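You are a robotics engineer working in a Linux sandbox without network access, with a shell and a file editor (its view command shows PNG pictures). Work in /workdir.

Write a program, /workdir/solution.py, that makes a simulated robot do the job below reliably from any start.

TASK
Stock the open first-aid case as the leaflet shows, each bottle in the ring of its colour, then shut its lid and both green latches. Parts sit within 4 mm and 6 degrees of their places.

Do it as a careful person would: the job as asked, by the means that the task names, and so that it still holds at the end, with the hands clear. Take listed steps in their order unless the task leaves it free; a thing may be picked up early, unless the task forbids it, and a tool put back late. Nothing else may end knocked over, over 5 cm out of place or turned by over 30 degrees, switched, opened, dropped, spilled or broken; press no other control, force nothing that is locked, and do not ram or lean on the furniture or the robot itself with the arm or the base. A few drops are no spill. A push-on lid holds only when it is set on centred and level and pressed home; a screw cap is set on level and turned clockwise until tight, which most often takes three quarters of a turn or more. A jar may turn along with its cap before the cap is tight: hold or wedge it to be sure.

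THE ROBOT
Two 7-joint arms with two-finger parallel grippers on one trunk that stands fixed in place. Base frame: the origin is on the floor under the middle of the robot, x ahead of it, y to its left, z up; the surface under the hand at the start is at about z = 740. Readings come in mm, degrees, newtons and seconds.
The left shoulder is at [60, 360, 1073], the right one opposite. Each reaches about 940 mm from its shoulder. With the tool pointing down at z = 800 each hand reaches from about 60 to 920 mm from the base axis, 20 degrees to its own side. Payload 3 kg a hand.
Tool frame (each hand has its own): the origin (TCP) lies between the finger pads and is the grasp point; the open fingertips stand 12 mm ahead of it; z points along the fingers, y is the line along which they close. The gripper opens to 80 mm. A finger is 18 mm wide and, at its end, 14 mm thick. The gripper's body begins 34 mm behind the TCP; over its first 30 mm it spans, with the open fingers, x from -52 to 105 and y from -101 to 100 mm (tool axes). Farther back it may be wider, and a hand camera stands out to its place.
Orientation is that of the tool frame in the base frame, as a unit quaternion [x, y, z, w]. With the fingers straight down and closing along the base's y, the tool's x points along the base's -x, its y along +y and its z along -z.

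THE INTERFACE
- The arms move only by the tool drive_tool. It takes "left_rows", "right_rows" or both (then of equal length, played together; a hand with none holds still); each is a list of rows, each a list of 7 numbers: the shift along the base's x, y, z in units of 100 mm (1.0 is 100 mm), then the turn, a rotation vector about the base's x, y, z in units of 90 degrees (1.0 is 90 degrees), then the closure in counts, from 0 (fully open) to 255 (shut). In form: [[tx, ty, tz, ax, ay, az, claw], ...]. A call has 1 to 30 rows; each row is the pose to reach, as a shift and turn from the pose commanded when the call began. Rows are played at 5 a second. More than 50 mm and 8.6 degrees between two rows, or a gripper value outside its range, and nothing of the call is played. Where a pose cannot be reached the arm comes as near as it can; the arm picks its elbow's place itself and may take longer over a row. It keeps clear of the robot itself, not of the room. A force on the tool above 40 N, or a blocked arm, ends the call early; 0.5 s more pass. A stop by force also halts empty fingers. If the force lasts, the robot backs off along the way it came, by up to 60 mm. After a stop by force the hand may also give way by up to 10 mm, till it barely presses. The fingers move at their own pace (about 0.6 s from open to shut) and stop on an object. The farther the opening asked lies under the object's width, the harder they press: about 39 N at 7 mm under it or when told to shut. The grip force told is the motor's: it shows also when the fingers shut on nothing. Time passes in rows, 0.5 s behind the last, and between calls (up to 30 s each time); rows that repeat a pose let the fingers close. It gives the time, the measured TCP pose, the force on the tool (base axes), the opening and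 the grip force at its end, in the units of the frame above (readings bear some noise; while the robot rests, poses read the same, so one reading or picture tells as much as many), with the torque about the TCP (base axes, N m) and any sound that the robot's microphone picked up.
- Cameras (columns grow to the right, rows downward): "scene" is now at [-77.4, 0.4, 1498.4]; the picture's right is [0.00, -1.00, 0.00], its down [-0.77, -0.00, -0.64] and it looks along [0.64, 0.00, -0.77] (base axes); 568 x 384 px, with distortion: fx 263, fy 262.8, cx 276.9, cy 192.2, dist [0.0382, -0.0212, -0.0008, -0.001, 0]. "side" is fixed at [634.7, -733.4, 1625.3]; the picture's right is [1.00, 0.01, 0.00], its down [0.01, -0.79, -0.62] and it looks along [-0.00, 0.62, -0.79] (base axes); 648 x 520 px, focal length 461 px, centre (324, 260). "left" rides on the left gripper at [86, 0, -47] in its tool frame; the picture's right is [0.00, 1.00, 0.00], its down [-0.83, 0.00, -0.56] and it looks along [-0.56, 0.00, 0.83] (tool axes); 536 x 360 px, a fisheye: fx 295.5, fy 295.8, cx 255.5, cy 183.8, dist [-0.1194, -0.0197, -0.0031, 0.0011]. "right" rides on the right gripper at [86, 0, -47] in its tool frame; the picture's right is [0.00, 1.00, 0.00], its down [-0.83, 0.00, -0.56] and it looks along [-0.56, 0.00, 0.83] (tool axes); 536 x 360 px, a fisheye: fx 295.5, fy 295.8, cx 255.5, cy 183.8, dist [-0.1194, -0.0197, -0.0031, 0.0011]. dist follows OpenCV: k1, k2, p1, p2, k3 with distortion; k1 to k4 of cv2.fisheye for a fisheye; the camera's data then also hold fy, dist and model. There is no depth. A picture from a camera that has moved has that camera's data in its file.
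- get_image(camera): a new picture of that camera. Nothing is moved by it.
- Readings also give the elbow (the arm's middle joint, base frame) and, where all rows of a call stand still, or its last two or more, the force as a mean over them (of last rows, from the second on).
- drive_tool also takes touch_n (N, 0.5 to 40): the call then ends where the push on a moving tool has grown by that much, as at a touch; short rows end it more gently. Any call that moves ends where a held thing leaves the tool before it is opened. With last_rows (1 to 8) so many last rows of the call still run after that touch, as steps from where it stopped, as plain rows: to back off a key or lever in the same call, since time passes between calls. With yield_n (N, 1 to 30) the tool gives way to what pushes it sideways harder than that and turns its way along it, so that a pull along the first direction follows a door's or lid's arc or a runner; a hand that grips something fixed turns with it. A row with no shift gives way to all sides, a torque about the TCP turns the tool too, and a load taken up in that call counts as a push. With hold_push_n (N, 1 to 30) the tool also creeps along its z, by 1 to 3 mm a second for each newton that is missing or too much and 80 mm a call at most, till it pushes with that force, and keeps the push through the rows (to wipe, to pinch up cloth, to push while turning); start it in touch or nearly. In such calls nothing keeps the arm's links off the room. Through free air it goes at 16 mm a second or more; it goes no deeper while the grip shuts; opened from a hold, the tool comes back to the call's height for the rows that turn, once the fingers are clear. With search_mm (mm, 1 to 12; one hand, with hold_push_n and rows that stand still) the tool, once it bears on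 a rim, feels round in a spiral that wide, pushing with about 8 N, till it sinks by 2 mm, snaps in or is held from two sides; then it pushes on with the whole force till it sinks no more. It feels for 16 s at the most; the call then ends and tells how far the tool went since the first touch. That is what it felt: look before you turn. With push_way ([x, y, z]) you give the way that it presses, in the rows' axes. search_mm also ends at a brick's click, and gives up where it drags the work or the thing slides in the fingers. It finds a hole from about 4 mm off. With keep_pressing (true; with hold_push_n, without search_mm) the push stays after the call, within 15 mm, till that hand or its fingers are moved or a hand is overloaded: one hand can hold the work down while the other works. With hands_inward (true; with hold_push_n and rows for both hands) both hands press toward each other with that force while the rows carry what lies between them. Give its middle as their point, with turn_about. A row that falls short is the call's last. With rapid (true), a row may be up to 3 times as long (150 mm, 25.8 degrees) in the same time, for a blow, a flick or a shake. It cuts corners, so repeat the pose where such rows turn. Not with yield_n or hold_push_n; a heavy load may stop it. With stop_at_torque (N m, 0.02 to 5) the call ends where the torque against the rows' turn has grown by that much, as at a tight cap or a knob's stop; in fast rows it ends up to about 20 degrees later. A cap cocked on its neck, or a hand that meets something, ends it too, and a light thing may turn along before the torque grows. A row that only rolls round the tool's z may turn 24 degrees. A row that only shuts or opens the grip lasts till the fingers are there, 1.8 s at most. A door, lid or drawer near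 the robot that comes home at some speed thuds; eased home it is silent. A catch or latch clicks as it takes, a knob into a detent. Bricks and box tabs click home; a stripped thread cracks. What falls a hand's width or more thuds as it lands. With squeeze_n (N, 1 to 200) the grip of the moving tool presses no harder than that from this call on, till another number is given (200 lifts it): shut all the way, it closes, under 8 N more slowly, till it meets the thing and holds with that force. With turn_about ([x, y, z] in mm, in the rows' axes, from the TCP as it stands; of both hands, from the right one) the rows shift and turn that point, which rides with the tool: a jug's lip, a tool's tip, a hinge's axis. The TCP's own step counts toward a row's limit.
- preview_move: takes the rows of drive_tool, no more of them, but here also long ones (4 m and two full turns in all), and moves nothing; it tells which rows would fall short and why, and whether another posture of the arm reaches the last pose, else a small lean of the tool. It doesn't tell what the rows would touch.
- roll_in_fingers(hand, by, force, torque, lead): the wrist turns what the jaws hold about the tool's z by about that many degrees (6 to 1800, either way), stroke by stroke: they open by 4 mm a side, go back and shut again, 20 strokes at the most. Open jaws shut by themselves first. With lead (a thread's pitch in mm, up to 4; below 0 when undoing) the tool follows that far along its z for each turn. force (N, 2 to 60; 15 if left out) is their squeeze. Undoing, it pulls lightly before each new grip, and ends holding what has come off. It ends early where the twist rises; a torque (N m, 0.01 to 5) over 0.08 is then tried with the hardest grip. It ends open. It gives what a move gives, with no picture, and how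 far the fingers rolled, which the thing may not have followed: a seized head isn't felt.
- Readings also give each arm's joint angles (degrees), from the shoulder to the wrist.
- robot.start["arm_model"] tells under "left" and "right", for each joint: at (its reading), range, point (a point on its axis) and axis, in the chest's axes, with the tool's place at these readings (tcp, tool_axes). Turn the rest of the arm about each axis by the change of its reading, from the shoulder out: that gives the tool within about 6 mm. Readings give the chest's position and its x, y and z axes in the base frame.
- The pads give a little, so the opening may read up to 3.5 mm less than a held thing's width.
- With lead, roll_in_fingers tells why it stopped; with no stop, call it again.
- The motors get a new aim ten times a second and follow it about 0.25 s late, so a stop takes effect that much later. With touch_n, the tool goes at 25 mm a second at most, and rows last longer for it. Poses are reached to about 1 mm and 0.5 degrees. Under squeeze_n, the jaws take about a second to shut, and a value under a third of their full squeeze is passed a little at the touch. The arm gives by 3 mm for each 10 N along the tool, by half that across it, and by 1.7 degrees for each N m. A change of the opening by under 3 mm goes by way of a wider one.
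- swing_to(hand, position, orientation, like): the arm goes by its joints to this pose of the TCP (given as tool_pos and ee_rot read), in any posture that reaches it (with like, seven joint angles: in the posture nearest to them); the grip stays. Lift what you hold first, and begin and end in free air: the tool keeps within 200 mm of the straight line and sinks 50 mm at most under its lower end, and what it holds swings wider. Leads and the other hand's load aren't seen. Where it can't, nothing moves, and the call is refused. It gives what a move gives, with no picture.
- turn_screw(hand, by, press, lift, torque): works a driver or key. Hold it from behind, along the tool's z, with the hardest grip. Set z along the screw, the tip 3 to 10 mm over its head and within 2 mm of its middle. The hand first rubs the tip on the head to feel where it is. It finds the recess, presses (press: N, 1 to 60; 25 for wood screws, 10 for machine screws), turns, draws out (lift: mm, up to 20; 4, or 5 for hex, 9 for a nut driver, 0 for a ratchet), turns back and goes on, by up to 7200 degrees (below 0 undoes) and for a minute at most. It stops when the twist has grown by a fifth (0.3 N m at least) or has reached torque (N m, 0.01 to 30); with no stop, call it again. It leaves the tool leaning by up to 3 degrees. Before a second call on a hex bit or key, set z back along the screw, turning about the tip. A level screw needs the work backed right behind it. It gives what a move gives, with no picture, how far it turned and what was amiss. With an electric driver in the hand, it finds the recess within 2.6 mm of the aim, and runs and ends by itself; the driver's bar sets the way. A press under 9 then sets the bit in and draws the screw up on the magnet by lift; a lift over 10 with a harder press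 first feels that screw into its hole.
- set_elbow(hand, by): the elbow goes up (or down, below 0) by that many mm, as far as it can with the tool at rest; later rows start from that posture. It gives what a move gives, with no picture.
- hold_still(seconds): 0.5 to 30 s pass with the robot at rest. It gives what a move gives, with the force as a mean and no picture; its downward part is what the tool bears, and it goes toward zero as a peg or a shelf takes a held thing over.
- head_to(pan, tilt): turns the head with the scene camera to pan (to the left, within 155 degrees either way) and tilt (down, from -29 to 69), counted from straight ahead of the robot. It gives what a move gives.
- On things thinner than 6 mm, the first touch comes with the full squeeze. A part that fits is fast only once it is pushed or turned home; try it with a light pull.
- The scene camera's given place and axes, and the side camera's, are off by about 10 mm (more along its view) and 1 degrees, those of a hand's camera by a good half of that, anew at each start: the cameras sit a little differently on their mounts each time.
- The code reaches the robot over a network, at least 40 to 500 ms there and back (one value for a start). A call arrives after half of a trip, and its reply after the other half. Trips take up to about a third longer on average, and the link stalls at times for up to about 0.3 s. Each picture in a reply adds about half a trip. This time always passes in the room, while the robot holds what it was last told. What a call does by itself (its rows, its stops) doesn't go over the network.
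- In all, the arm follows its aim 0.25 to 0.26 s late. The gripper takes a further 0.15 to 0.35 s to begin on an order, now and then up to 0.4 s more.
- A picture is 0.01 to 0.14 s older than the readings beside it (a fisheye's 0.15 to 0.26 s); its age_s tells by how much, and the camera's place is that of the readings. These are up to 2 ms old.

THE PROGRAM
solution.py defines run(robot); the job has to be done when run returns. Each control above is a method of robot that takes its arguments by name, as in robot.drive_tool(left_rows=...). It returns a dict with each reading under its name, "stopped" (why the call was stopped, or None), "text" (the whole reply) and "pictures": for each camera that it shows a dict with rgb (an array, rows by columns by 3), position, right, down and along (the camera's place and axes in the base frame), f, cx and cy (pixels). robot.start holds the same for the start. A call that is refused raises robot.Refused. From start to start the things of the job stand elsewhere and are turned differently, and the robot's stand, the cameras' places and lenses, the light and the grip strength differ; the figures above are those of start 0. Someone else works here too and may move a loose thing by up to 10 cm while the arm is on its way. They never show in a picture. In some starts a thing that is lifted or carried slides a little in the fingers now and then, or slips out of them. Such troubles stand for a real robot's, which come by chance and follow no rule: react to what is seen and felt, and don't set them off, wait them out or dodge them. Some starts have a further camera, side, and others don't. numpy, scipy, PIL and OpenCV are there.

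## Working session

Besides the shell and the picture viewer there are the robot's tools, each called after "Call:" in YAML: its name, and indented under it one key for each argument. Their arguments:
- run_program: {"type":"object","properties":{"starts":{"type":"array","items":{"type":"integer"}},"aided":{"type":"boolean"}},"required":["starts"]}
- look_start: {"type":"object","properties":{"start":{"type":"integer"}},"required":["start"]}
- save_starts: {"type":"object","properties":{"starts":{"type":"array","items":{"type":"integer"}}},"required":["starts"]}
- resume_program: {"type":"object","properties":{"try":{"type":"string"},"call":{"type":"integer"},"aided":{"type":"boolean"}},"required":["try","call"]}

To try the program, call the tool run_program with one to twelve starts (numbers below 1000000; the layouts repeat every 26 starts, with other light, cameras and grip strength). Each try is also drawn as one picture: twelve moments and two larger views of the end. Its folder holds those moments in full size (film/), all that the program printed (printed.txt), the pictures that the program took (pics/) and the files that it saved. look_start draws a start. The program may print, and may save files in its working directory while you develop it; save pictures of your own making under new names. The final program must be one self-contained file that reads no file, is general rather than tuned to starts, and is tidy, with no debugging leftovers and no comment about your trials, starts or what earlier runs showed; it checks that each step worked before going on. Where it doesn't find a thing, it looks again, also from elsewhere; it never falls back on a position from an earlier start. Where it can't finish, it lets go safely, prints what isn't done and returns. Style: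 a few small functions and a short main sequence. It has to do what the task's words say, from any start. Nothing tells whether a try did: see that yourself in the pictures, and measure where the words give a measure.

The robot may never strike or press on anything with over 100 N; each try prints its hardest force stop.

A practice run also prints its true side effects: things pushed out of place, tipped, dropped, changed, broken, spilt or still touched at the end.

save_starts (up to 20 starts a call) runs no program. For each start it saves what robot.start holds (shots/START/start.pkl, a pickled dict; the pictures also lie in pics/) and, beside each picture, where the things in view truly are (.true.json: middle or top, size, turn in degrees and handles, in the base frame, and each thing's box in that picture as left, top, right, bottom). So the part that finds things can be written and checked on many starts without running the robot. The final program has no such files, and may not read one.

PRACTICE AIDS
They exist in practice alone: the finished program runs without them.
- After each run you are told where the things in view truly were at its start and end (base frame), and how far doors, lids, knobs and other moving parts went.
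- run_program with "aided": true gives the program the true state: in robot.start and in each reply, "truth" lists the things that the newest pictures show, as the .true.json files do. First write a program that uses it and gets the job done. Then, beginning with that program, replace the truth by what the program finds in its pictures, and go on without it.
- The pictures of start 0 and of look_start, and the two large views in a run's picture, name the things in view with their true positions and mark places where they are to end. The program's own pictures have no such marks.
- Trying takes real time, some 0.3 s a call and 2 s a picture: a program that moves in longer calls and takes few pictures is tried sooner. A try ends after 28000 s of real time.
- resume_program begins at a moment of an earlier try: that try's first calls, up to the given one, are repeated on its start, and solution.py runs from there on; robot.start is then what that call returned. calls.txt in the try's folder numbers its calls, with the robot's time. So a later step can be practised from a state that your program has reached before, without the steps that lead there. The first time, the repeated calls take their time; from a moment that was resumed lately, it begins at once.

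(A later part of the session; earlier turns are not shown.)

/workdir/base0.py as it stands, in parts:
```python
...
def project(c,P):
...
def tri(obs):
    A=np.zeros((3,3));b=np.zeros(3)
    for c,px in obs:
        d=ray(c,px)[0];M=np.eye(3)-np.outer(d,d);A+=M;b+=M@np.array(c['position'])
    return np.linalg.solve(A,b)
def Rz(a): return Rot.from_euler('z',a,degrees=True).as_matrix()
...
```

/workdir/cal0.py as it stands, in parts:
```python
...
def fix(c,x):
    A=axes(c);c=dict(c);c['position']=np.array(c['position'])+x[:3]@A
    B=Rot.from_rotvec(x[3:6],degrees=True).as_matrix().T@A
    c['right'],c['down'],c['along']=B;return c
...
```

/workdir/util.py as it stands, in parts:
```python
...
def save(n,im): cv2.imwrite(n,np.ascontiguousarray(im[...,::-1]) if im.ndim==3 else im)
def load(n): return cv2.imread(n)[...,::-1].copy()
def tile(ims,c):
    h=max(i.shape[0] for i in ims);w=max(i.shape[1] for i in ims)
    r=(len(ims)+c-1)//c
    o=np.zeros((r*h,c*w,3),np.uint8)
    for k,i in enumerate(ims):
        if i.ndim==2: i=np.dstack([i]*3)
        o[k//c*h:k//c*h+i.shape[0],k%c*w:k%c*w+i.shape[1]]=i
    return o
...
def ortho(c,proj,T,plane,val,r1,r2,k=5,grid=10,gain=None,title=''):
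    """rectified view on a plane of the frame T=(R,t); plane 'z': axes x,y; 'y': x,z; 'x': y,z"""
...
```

View /workdir/v/a.png

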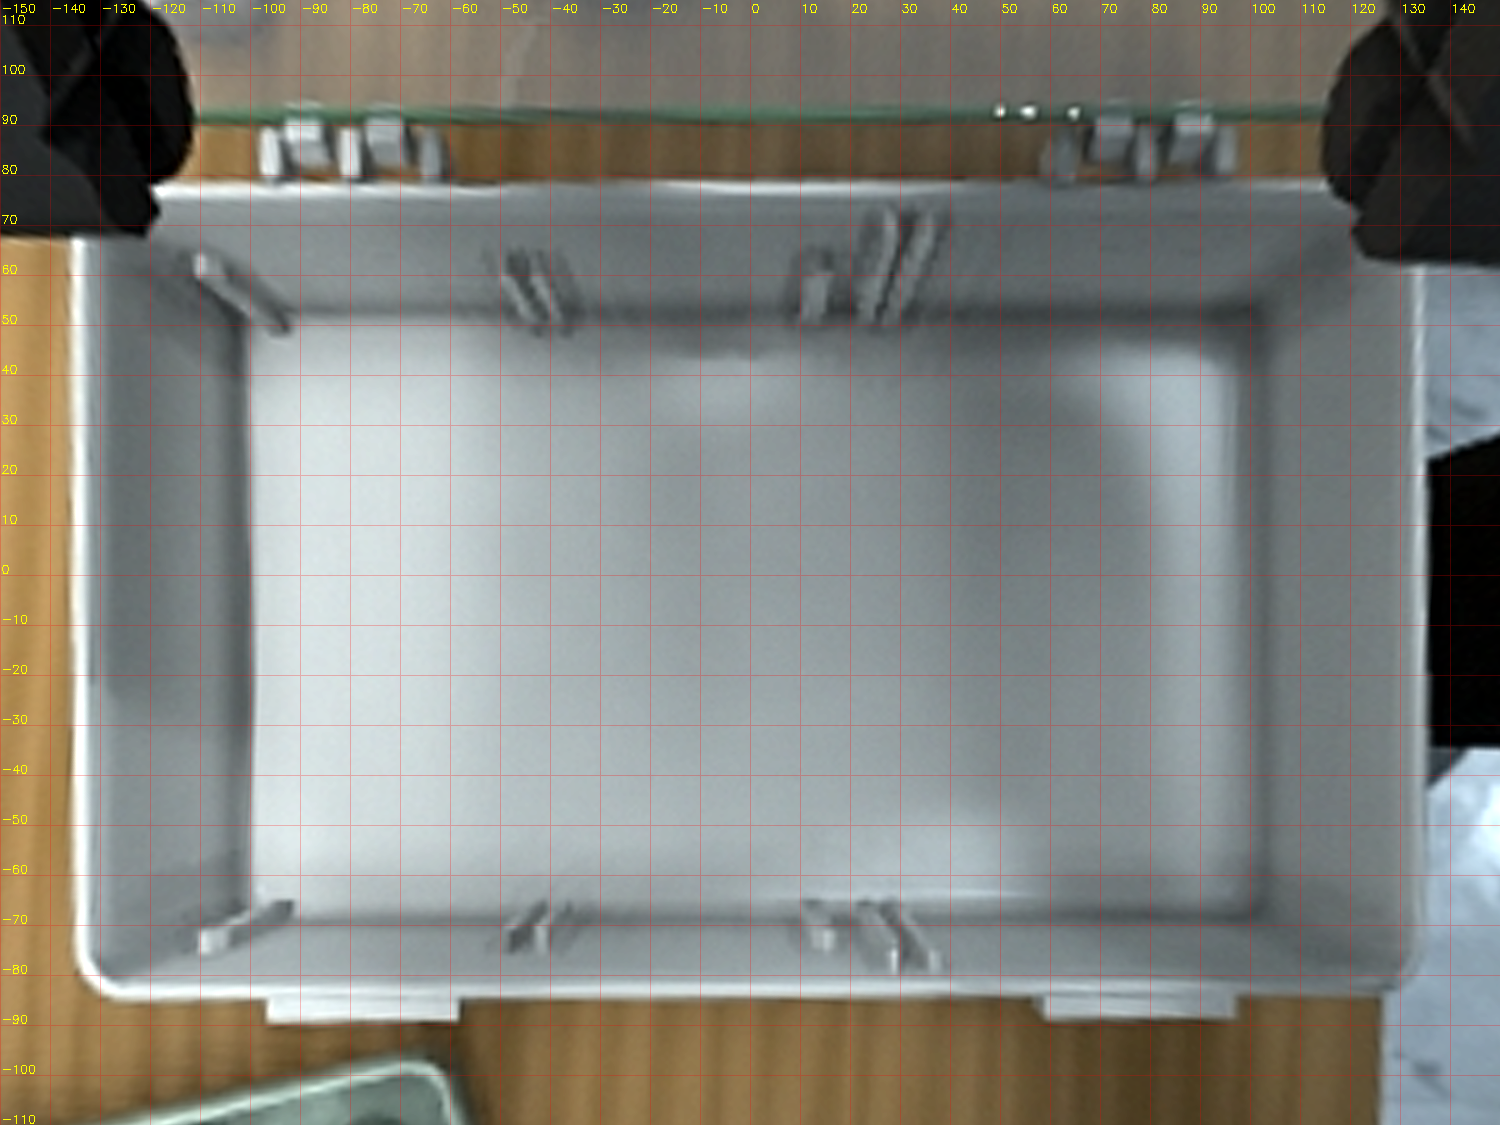

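View /workdir/v/b.png

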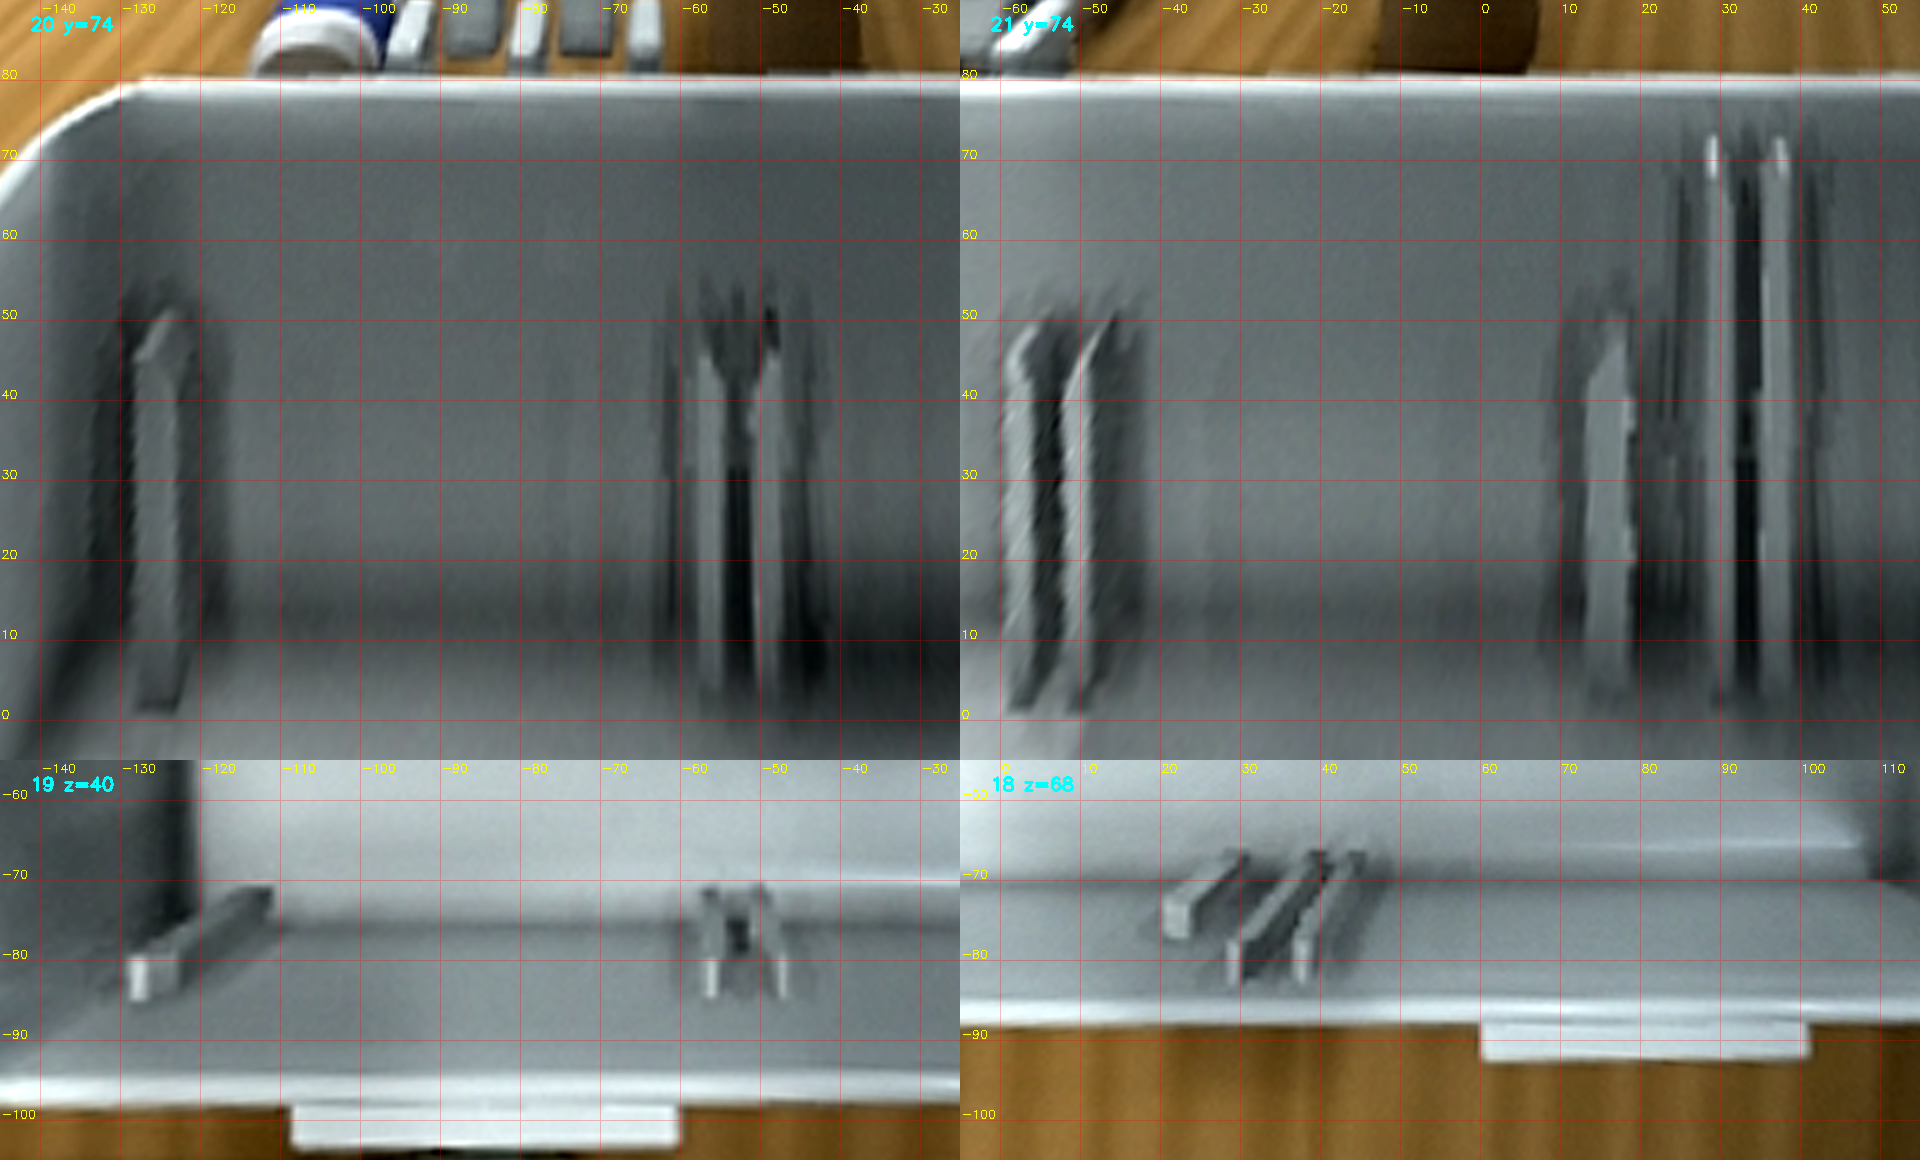

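```bash
cd /workdir; cat > t.py <<'E'
from cal0 import *
np.set_printoptions(suppress=True,precision=1)
P=pickle.load(open('s7.pkl','rb'))
def F(x,y): return (535-x%536,359-y%360)
a=tri([(P[3],F(236,309)),(P[6],F(1483,154)),(P[7],F(2035,236)),(P[9],F(315,445)),(P[11],F(777,436))])
b=tri([(P[3],F(406,262)),(P[4],F(968,186)),(P[6],F(1410,81)),(P[9],F(180,461)),(P[11],F(684,545))])
h=tri([(P[3],F(313,225)),(P[6],F(1384,88)),(P[7],F(1939,139)),(P[9],F(257,451))])
print(a,b,h,np.linalg.norm(a-b));yaw=np.degrees(np.arctan2(*(b-a)[1::-1]))-90;print(yaw)
T=(Rz(yaw),np.array([h[0],h[1],740.]))
save('v/a.png',np.hstack([ortho([P[i] for i in (3,7,10)],project,T,'z',z,(-95,85),(-90,90),k=5,title=str(z)) for z in (14,19)]))
save('v/b.png',np.hstack([ortho(P[9],project,T,'x',0,(-95,95),(-10,90),k=5),ortho(P[6],project,T,'y',0,(-95,95),(-10,90),k=5)]))
E
python3 t.py
```

```text
[510.9 190.4 786.7] [606.3 214.5 787.9] [549.8 240.  803.5] 98.44426913596692
-75.83978774178505
```

View /workdir/v/a.png

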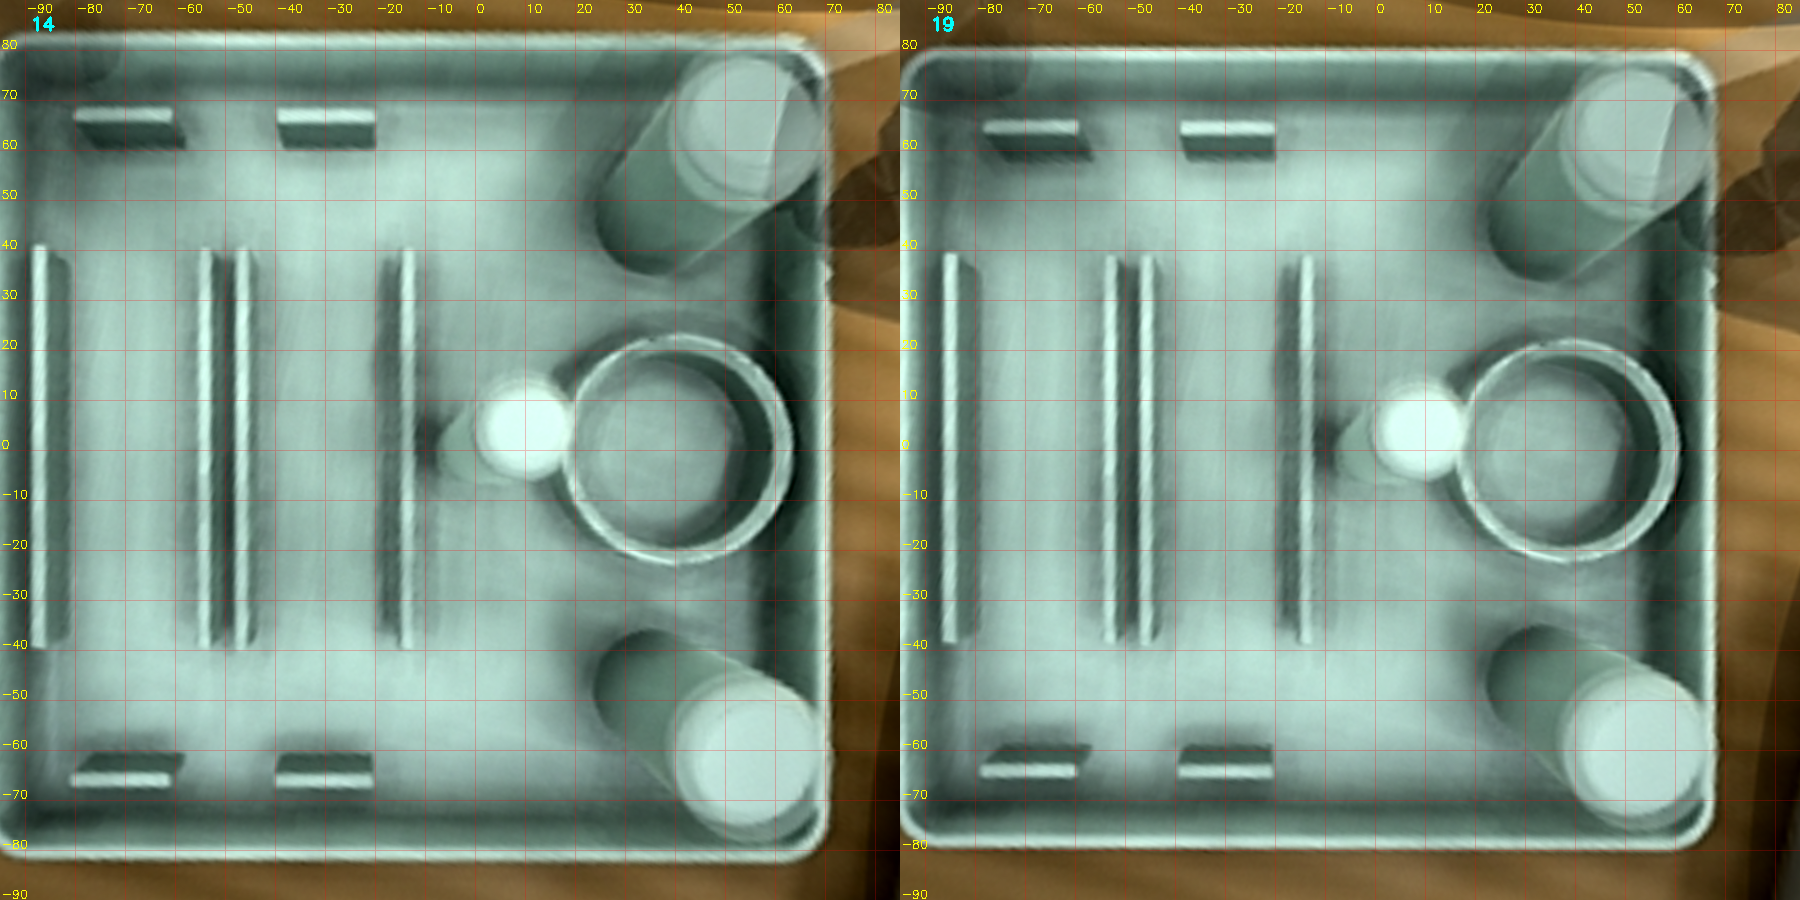

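```bash
cd /workdir; cat > geo.py <<'E'
from cal0 import *
np.set_printoptions(suppress=True,precision=2,linewidth=200)
def box(x0,x1,y0,y1,z0,z1): return ('b',min(x0,x1),min(y0,y1),z0,max(x0,x1),max(y0,y1),z1)
def tube(x,y,r,z0,z1,ri=0): return ('t',x,y,r,ri,z0,z1)
def cast(prims,o,d):
    best=np.full(len(d),np.inf);d=np.where(abs(d)<1e-9,1e-9,d)
    for p in prims:
        if p[0]=='b':
            a=(np.array(p[1:4])-o)/d;b=(np.array(p[4:7])-o)/d
            t0=np.minimum(a,b).max(1);t1=np.maximum(a,b).min(1)
        else:
            _,x,y,r,ri,z0,z1=p;q=o[:2]-[x,y];A=(d[:,:2]**2).sum(1);m=-(d[:,:2]@q)/A;h=q@q-A*m*m
            a=(z0-o[2])/d[:,2];b=(z1-o[2])/d[:,2];w=np.sqrt(np.maximum(r*r-h,0)/A);wi=np.sqrt(np.maximum(ri*ri-h,0)/A)
            t0=np.maximum(np.minimum(a,b),m-w);t1=np.minimum(np.maximum(a,b),m+w)
            t0=np.where(abs(t0-m)<wi,m+wi,t0)
        best=np.where((t1-t0>.05)&(t0>0)&(t0<best),t0,best)
    return best
def edges(prims,eye,ns):
    P=[];T=[]
    for p,n in zip(prims,ns):
        if p[0]=='b':
            lo=np.array(p[1:4]);hi=np.array(p[4:7])
            for k in range(3):
                if n[k]<1: continue
                s=(np.arange(n[k])+.5)/n[k]
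                for a in (0,1):
                    for b in (0,1):
                        u=np.zeros((n[k],3));u[:,k]=s;u[:,(k+1)%3]=a;u[:,(k+2)%3]=b
                        P.append(lo+u*(hi-lo));T.append(np.tile(np.eye(3)[k],(n[k],1)))
        else:
            _,x,y,r,ri,z0,z1=p;a=np.arange(n[0])*2*np.pi/n[0];c,s=np.cos(a),np.sin(a)
            for rr in [r]+([ri] if ri else []):
                for z in (z0,z1):
                    P.append(np.c_[x+rr*c,y+rr*s,z+0*c]);T.append(np.c_[-s,c,0*c])
            b=np.arctan2(eye[1]-y,eye[0]-x);w=np.arccos(min(1,r/np.hypot(eye[0]-x,eye[1]-y)));z=z0+(z1-z0)*(np.arange(n[2])+.5)/max(1,n[2])
            for g in (b-w,b+w):
                P.append(np.c_[x+r*np.cos(g)+0*z,y+r*np.sin(g)+0*z,z]);T.append(np.c_[0*z,0*z,1+0*z])
    return np.vstack(P),np.vstack(T)
def counts(prims,vert=False):
    return [[int((p[4+k]-p[1+k])/4) if (k<2 or vert) else 0 for k in range(3)] if p[0]=='b' else [24,0,int((p[6]-p[5])/4)] for p in prims]
def shapefit(views,fn,par,fixed=(),reach=(5,4,3,2,2,1.5,1.5),vert=False,show=None):
    keys=[k for k in par if k not in fixed];par=dict(par);ns=counts(fn(**par),vert)
    def geo(c,par):
        R=Rz(par['yaw']);t=np.array([par['X'],par['Y'],740.]);eye=(np.array(c['position'])-t)@R
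        pr=fn(**par);P,T=edges(pr,eye,ns);return pr,eye,P,T,project(c,P@R.T+t),project(c,(P+T*.1)@R.T+t)
    for rc in reach:
        Js=[];es=[];ws=[];ims=[]
        for c in views:
            pr,eye,P,T,u,u2=geo(c,par);d=P-eye;L=np.linalg.norm(d,axis=1)
            ok=(cast(pr,eye,d/L[:,None])>L-.3)&(np.hypot(u[:,0]-255,u[:,1]-184)<245)&(u[:,1]>6)&(u[:,1]<353)&((u[:,1]<262)|(abs(u[:,0]-255)<110))
            tg=(u2-u)[ok];tg/=np.linalg.norm(tg,axis=1,keepdims=True);n=tg[:,::-1]*[1,-1];u=u[ok]
            if not len(u): continue
            s=np.arange(-rc-.5,rc+.51,.25);im=c['rgb'].astype(np.float32)
            pf=sum(cv2.remap(im,(u[:,None]+n[:,None]*s[:,None]+tg[:,None]*k).astype(np.float32),None,cv2.INTER_CUBIC) for k in (-1.5,-.5,.5,1.5))/4
            g=np.linalg.norm(pf[:,4:]-pf[:,:-4],axis=2);s=s[2:-2]
            pk=(g[:,1:-1]>=g[:,2:])&(g[:,1:-1]>g[:,:-2]);sc=g[:,1:-1]*pk*np.exp(-(s[1:-1]/rc)**2*2);i=sc.argmax(1)
            e=s[1:-1][i];w=np.clip(sc.max(1)/15,0,1)**2
            J=np.stack([((geo(c,dict(par,**{k:par[k]+.01}))[4][ok]-u)*n).sum(1)/.01 for k in keys],1)
            Js.append(J);es.append(e);ws.append(w)
            if show and rc==reach[-1]:
                k=3;v=up(c['rgb'],k);v=np.clip(v*1.4,0,255).astype(np.uint8)
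                for q in u: cv2.circle(v,tuple(np.round((q+.5)*k-.5).astype(int)),1,(255,0,0),-1)
                lo=np.maximum(u.min(0)*k-20,0).astype(int);hi=(u.max(0)*k+20).astype(int);ims.append(v[lo[1]:hi[1],lo[0]:hi[0]][::-1,::-1])
        J=np.vstack(Js);e=np.hstack(es);w=np.hstack(ws);x=np.zeros(len(keys))
        for _ in range(8):
            W=w/(1+((e-J@x)/(rc/3))**2);H=J.T@(J*W[:,None])+np.eye(len(keys))*.3;x=np.linalg.solve(H,J.T@(W*e))
        for k,v in zip(keys,x):par[k]+=v
    sd=np.sqrt(np.diag(np.linalg.inv(H)))
    print(', '.join(f'{k}={par[k]:.2f}({s:.1f})' for k,s in zip(keys,sd)),'med',np.median(abs(e[w>.5])))
    if show: save(show,tile(ims[:6],3))
    return par
E
cat > t.py <<'E'
from geo import *
P=pickle.load(open('s7.pkl','rb'))
def walls(a,b,h,t,r): return [box(s*a,s*(a-t),-b+r,b-r,0,h) for s in (1,-1)]+[box(-a+r,a-r,s*b,s*(b-t),0,h) for s in (1,-1)]
def tray(a,b,h,t,fl,hx,hr,hz,px,py,pr,pz,rx,ro,ri,rz,g1,g2,gw,gt,gz,ey,ez,**k):
    return walls(a,b,h,t,8)+[box(-a+t,a-t,-b+t,b-t,0,fl),tube(hx,0,hr,fl,hz),tube(px,py,pr,fl,pz),tube(px,-py,pr,fl,pz),tube(rx,0,ro,fl,rz,ri)]+[box(g+s*gw,g+s*(gw+gt),-40,40,fl,gz) for g in (g1,g2) for s in (1,-1)]+[box(g-10,g+10,s*ey,s*(ey+gt),fl,ez) for g in (g1,g2) for s in (1,-1)]
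c=np.array([549.8,240,0])+Rz(-75.84)@[-14,0,0]
shapefit([P[i] for i in (6,9,4,1,2,3,5,7,8,10,11,12)],tray,dict(X=c[0],Y=c[1],yaw=-76,a=81,b=79.5,h=21,t=2,fl=2.5,hx=14,hr=7,hz=63,px=51,py=49.3,pr=12,pz=45,rx=52.5,ro=22.5,ri=20,rz=15,g1=-56,g2=-16,gw=15.5,gt=2,gz=14,ey=66,ez=13),show='v/a.png')
def case(a,b,h,t,fl,ry,s1,s2,sw,st,h1,h2,r1,r2,rw,rh,lx,lw,ly,lz0,lz1,**k):
    o=walls(a,b,h,t,10)
    for s in (1,-1):
        for x,hh in ((s1,h1),(s2,h2)): o+=[box(x+q*sw,x+q*(sw+st),s*ry,s*(b-t),fl,hh) for q in (1,-1)]
        o+=[box(x-rw,x+rw,s*ry,s*(b-t),fl,rh) for x in (r1,r2)]
        o+=[box(s*lx-lw,s*lx+lw,-b,-ly,lz0,lz1)]
    return o
shapefit([P[i] for i in (28,20,33,16,17,18,19,21,22,23,27,29,30)],case,dict(X=414,Y=44,yaw=-179,a=138.5,b=83.5,h=74,t=2.5,fl=2.5,ry=76,s1=-53,s2=33.4,sw=1.9,st=3,h1=44,h2=69,r1=-125.5,r2=16,rw=2.5,rh=43,lx=80,lw=20,ly=89,lz0=66,lz1=70),reach=(3,3,2,2,1.5,1.5),vert=True,show='v/b.png')
E
time python3 t.py
```

```text
X=546.59(0.0), Y=253.71(0.0), yaw=-76.09(0.0), a=80.71(0.0), b=78.73(0.0), h=21.44(0.0), t=-0.02(0.0), fl=4.07(0.1), hx=13.98(0.0), hr=6.89(0.0), hz=64.06(0.1), px=52.99(0.0), py=49.97(0.0), pr=12.41(0.0), pz=47.10(0.1), rx=53.05(0.1), ro=22.55(0.0), ri=19.49(0.1), rz=16.40(0.1), g1=-55.97(0.0), g2=-15.99(0.0), gw=15.08(0.0), gt=2.45(0.0), gz=16.26(0.0), ey=64.28(0.0), ez=16.38(0.1) med 0.25
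X=414.15(0.0), Y=43.49(0.0), yaw=-178.74(0.0), a=138.19(0.0), b=83.15(0.0), h=75.46(0.0), t=2.88(0.0), fl=4.42(0.4), ry=74.96(0.0), s1=-52.16(0.1), s2=33.87(0.0), sw=1.96(0.0), st=3.14(0.1), h1=45.02(0.4), h2=69.61(0.4), r1=-123.69(0.1), r2=16.45(0.1), rw=2.54(0.0), rh=45.45(0.3), lx=79.98(0.2), lw=19.73(0.2), ly=88.31(0.1), lz0=64.08(0.2), lz1=73.44(0.1) med 0.25
real	0m17.369s
user	0m17.275s
sys	0m1.171s
```

View /workdir/v/a.png

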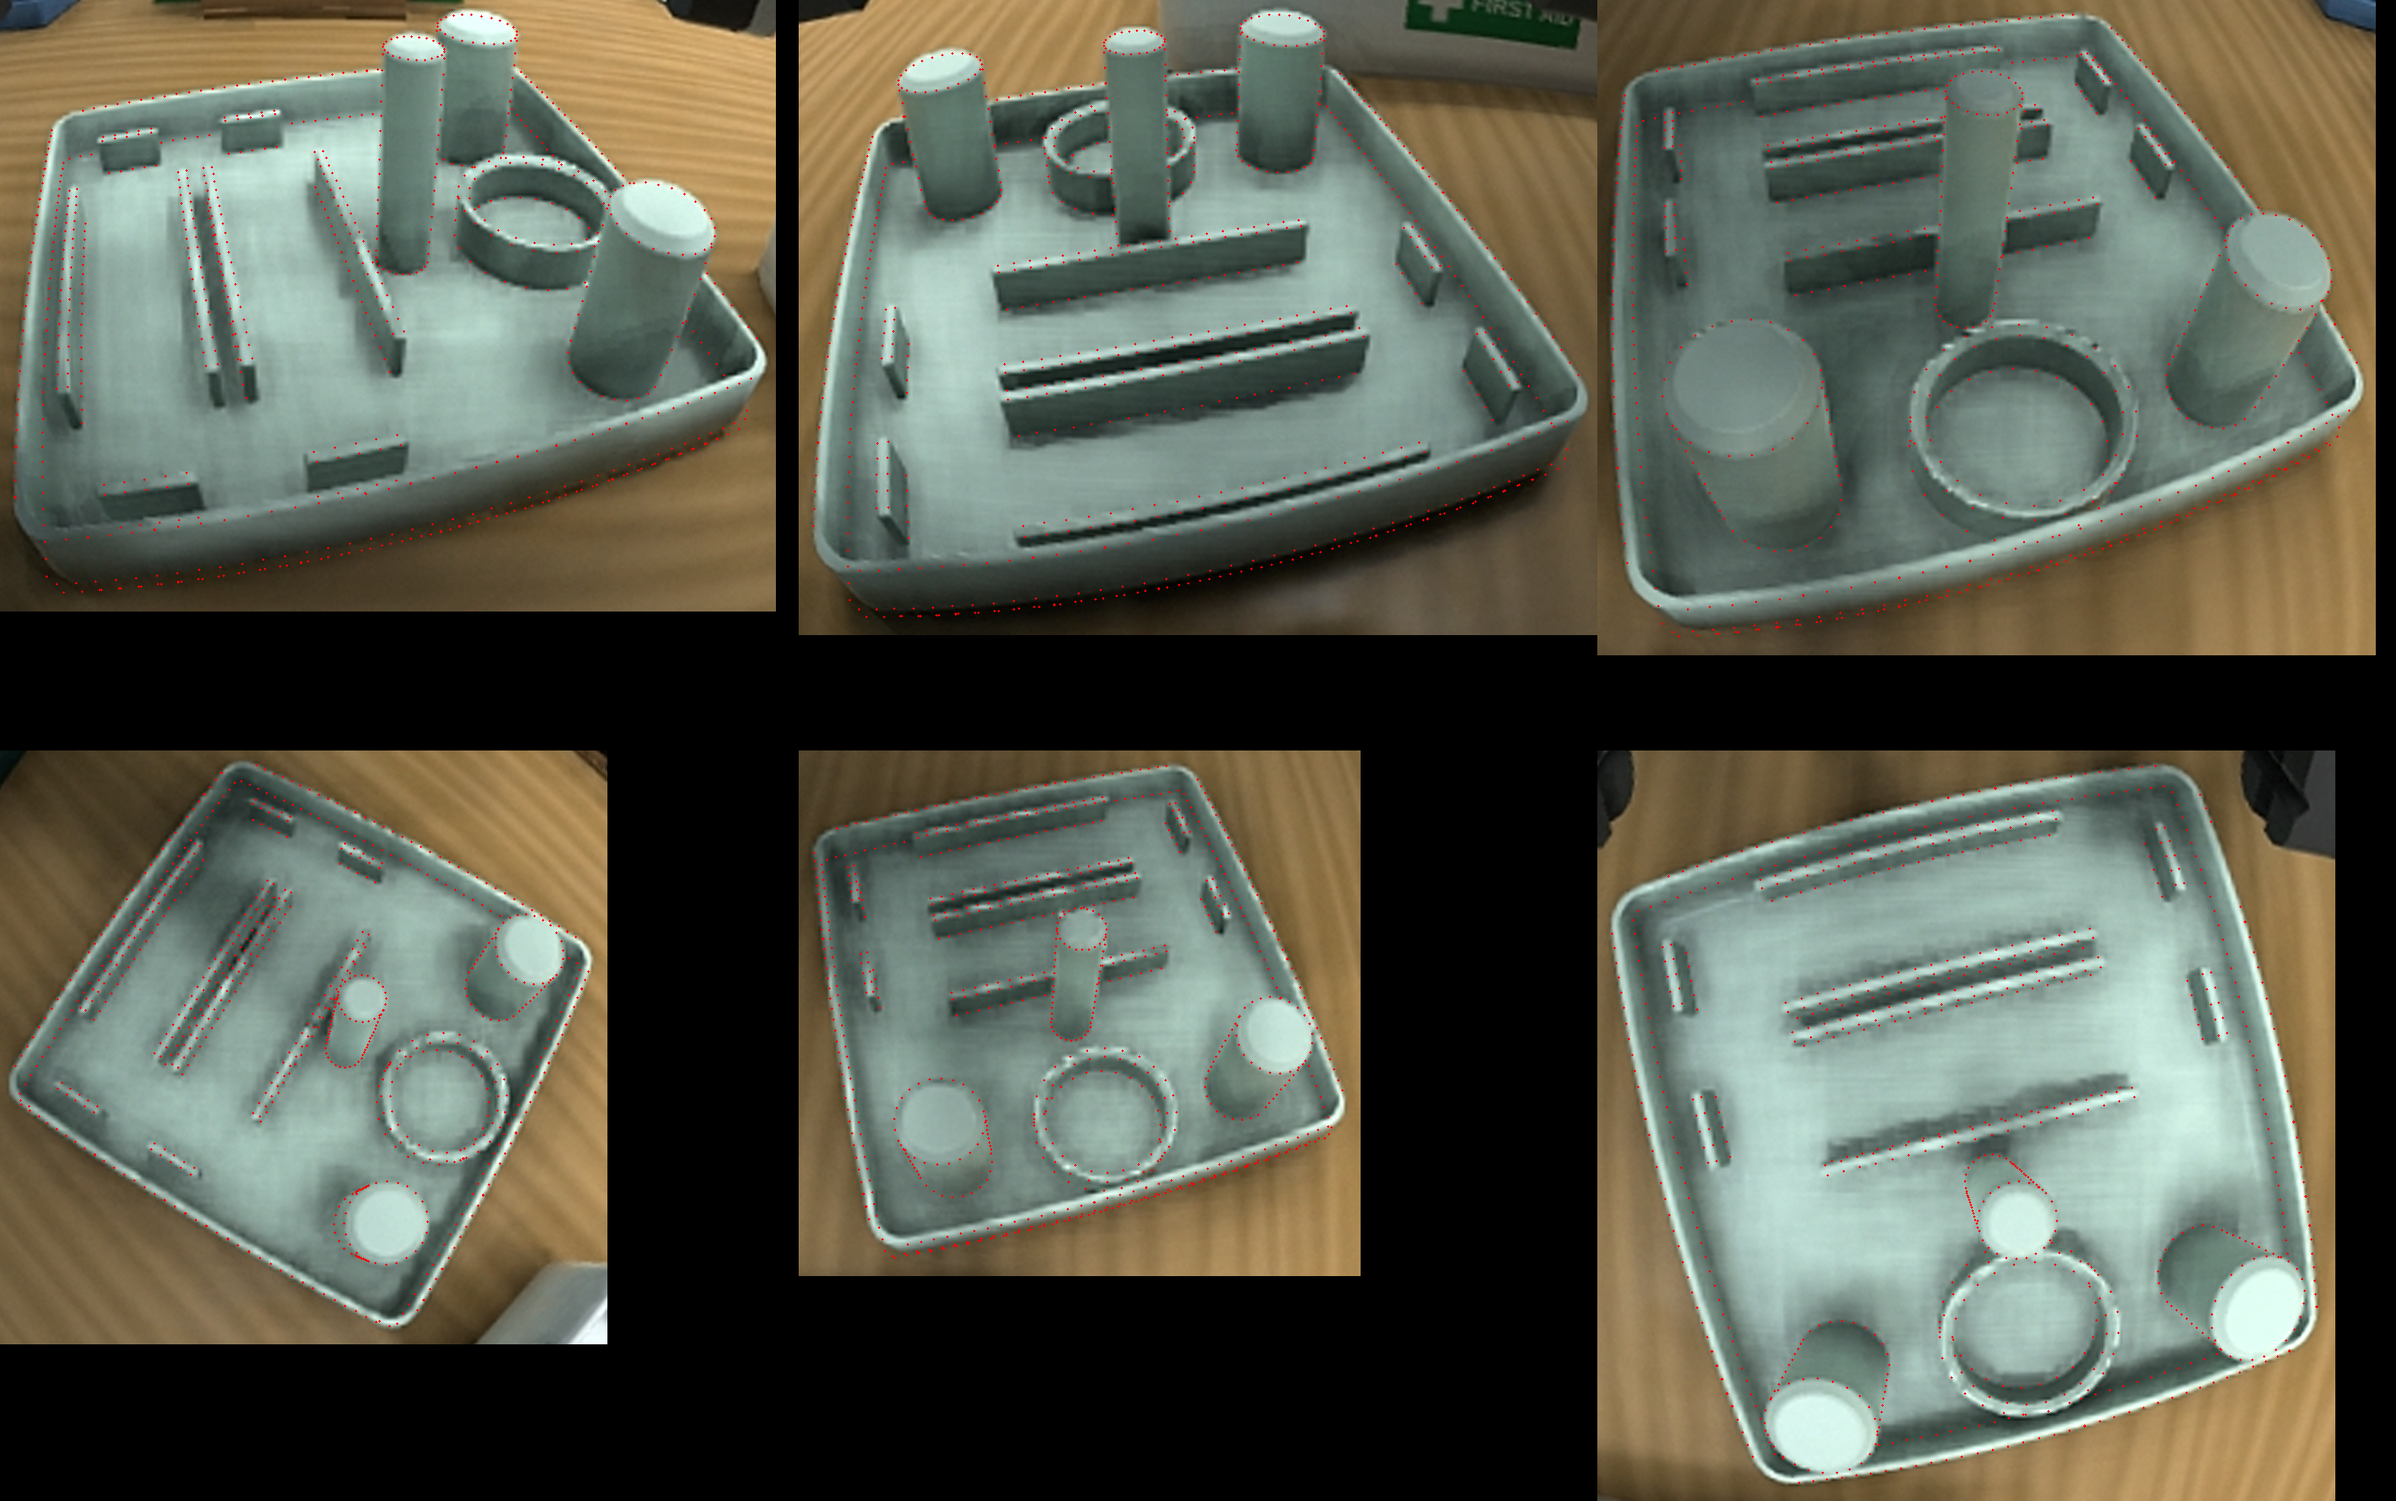

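```bash
cd /workdir; cat > t.py <<'E'
from geo import *
np.set_printoptions(precision=1)
P=pickle.load(open('s7.pkl','rb'))
def F(x,y): return (535-x%536,359-y%360)
T=(Rz(-178.74),np.array([414.15,43.49,740.]))
def C(p): return (p-T[1])@T[0]
def T3(*a): return C(tri([(P[i],F(x,y)) for i,x,y in a]))
print('latch1 tipL',T3((24,1252,1142),(25,1829,1226),(26,57,153)),'tipR',T3((24,1293,1140),(25,1911,1224),(26,92,150)))
print('latch1 pinR',T3((25,1916,1296),(26,103,206),(24,1295,1178)),'latch2 pinL',T3((25,2067,1285),(26,250,209),(24,1403,1177)))
print('latch2 tip',T3((24,1407,1140),(25,2078,1230),(26,255,143)),T3((24,1448,1142),(25,2113,1232),(26,336,143)))
print('handle ends',T3((24,1309,1262),(25,1919,1384),(26,152,297)),T3((24,1391,1262),(25,2018,1376),(26,249,305)))
print('handle R cam',T3((63,1850,951),(65,710,1343),(67,1383,1343),(68,1873,1325)),T3((63,1928,951),(68,1882,1224),(67,1443,1285)))
print('lid corner',T3((24,1217,1190),(25,1774,1319),(26,42,213)),T3((24,1480,1189),(25,2126,1293),(26,392,229)))
print('lid low corner',T3((24,1229,1341),(20,1208,846),(21,1662,861),(23,775,1190)))
a=ortho(P[68],project,T,'x',60,(40,220),(40,320),k=3,title='68 x=60')
b=ortho(P[26],project,T,'y',135,(40,120),(225,305),k=7,title='26')
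c=ortho(P[28],project,T,'y',-88,(-120,-40),(40,90),k=7,title='28')
Tc=(Rz(-176),np.array([851,-23,740.]))
d=ortho(P[39],project,Tc,'z',22,(-60,60),(-90,90),k=4.6,title='carrier')
save('v/a.png',np.hstack([np.pad(i,((0,910-i.shape[0]),(0,0),(0,0))) for i in (a,np.vstack([b,c]),d)]))
print(C(np.array(P[68]['position'])))
E
python3 t.py
```

```text
latch1 tipL [-100.4  153.   287.3] tipR [-57.  156.5 285.9]
latch1 pinR [-54.  152.2 245.5] latch2 pinL [ 53.8 150.9 246.7]
latch2 tip [ 58.1 153.7 285.4] [101.5 149.6 286.9]
handle ends [-45.3 170.4 148.3] [ 45.8 167.9 148.5]
handle R cam [ 45.7 164.2 138.8] [-50.3 168.9 154.2]
lid corner [-135.4  136.8  240.1] [135.8 136.6 239.1]
lid low corner [-137.4   97.8   83.2]
[186.9 150.2 385.8]
```

View /workdir/v/a.png

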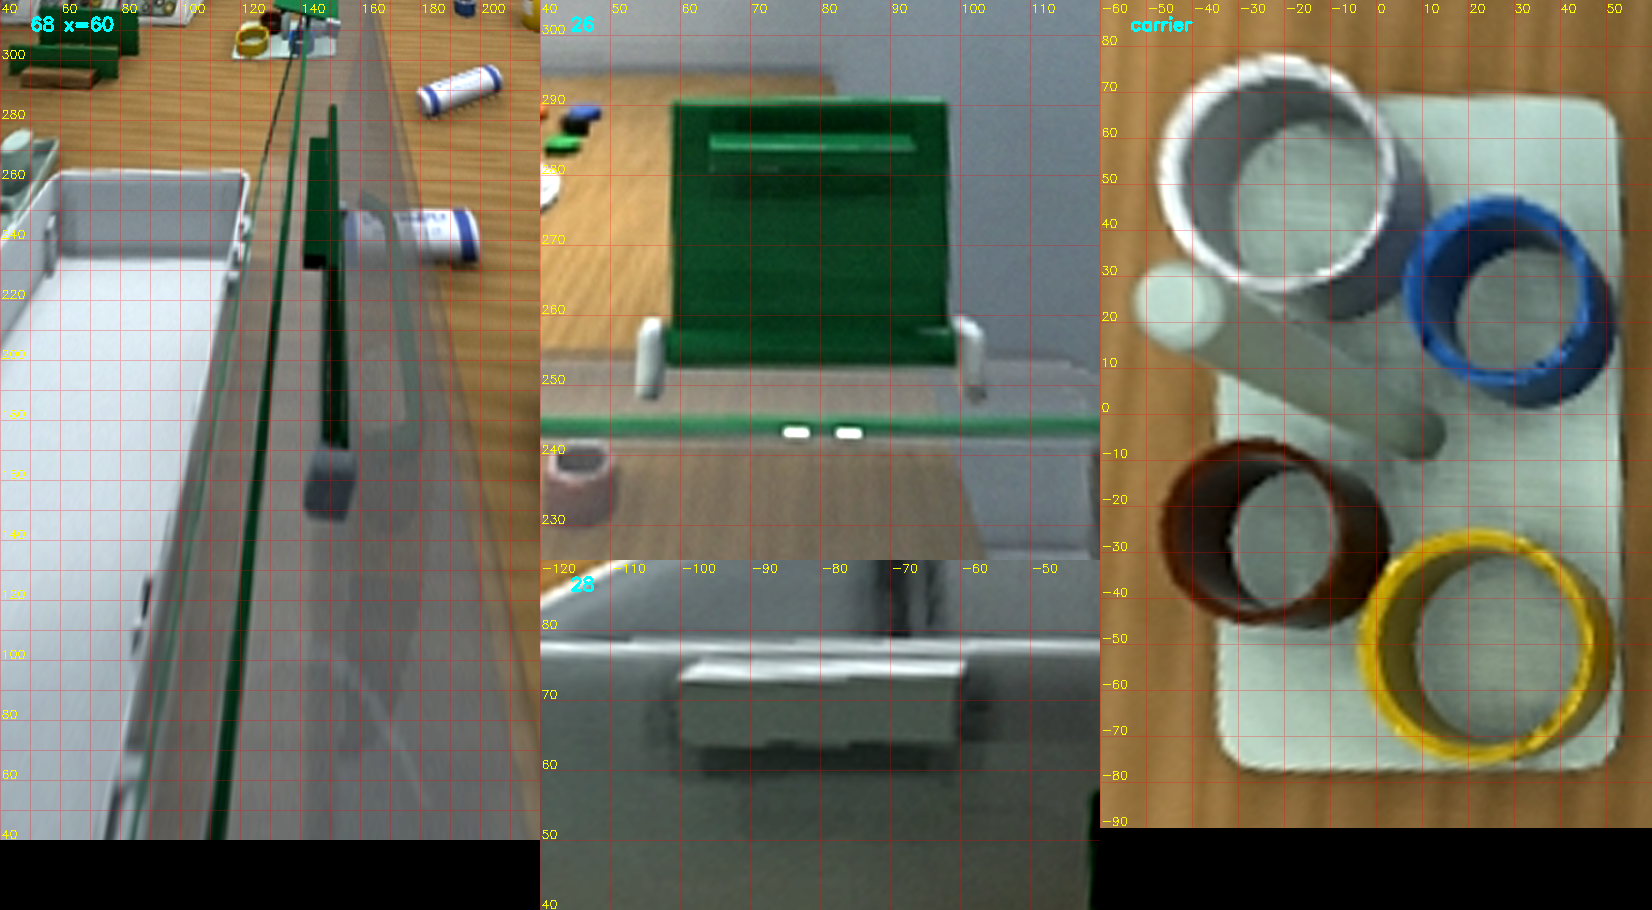

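```bash
cd /workdir; cat > t.py <<'E'
from geo import *
P=pickle.load(open('s7.pkl','rb'))
def carrier(a,b,fl,hx,hy,hr,hz,wx,wy,bx,by,ix,iy,lx,ly,R1,r1,R2,r2,h,**k):
    return [box(-a,a,-b+6,b-6,0,fl),box(-a+6,a-6,-b,b,0,fl),tube(hx,hy,hr,fl,hz),tube(wx,wy,R1,fl,h,r1),tube(lx,ly,R1,fl,h,r1),tube(bx,by,R2,fl,h,r2),tube(ix,iy,R2,fl,h,r2)]
shapefit([P[i] for i in (37,39,38,36,35,40,41)],carrier,dict(X=851,Y=-23,yaw=-176,a=47,b=79,fl=3,hx=0,hy=0,hr=7,hz=88,wx=-21,wy=52,bx=26,by=26,ix=-26,iy=-26,lx=22,ly=-51,R1=25.5,r1=22.5,R2=20.5,r2=17.5,h=22),reach=(4,3,2,2,1.5,1.5))
def rack(l,d1,d2,w,h,**k):
    return [box(-79,79,-26.5,-23.5,6,48),box(-79,79,23.5,26.5,6,74),box(-l,l,-d1,d1,0,6),box(-l,l,-27,-27-w,0,h),box(-l,l,-23,-23+w,0,h),box(-l,l,23,23-w,0,h),box(-l,l,27,27+w,0,h)]
p=shapefit([P[i] for i in (42,43,44,45,46,6)],rack,dict(X=778,Y=272,yaw=-93,l=50,d1=35,d2=0,w=6,h=22),fixed=['d2'],reach=(4,3,2,2,1.5,1.5),vert=True)
def side(i,x,y,r=(-30,30),h=(-5,125)):
    d=np.array([x,y])-P[i]['position'][:2];T=(Rz(np.degrees(np.arctan2(d[1],d[0]))-90),np.array([x,y,740.]))
    return ortho(P[i],project,T,'y',0,r,h,k=5)
o=[side(62,450,-251),side(57,615,-413),side(57,703,-501),side(57,897,-449),side(21,436,-138),up(P[45]['rgb'][::-1,::-1][60:280,200:460],2.8)]
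save('v/a.png',np.hstack([np.pad(i,((0,650-i.shape[0]),(0,0),(0,0))) for i in o]))
def cyl(r,h,ri=0,**k): return [tube(0,0,r,0,h,ri)]
def F(x,y): return (535-x%536,359-y%360)
b=tri([(P[20],F(1381,816)),(P[21],F(1812,821)),(P[22],F(149,1214)),(P[23],F(942,1205))]);print(b)
shapefit([P[i] for i in (20,21,22,23,16,24,63,65,67)],cyl,dict(X=b[0],Y=b[1],yaw=0,r=18,h=b[2]-740),fixed=['yaw'])
shapefit([P[i] for i in range(53,63)],cyl,dict(X=567,Y=-345,yaw=0,r=18,h=25,ri=13.5),fixed=['yaw'],reach=(2,2,1.5))
E
python3 t.py
```

```text
X=850.73(0.1), Y=-23.51(0.1), yaw=-175.88(0.1), a=46.88(0.1), b=78.86(0.1), fl=3.43(0.1), hx=0.02(0.2), hy=0.19(0.1), hr=6.81(0.1), hz=85.35(0.2), wx=-21.02(0.2), wy=51.20(0.2), bx=26.67(0.1), by=26.06(0.1), ix=-26.68(0.2), iy=-25.83(0.1), lx=21.66(0.2), ly=-50.96(0.1), R1=25.14(0.1), r1=21.90(0.1), R2=20.00(0.1), r2=19.96(0.1), h=22.89(0.1) med 0.25
X=777.89(0.1), Y=272.23(0.1), yaw=-92.69(0.1), l=50.59(0.1), d1=39.36(0.1), w=0.03(0.2), h=19.40(0.1) med 0.25
[ 451.08 -141.45  785.95]
X=450.71(0.1), Y=-136.52(0.2), r=18.84(0.1), h=48.08(0.2) med 0.25
X=566.10(0.1), Y=-344.48(0.1), r=18.20(0.1), h=23.37(0.2), ri=13.18(0.1) med 0.25
```

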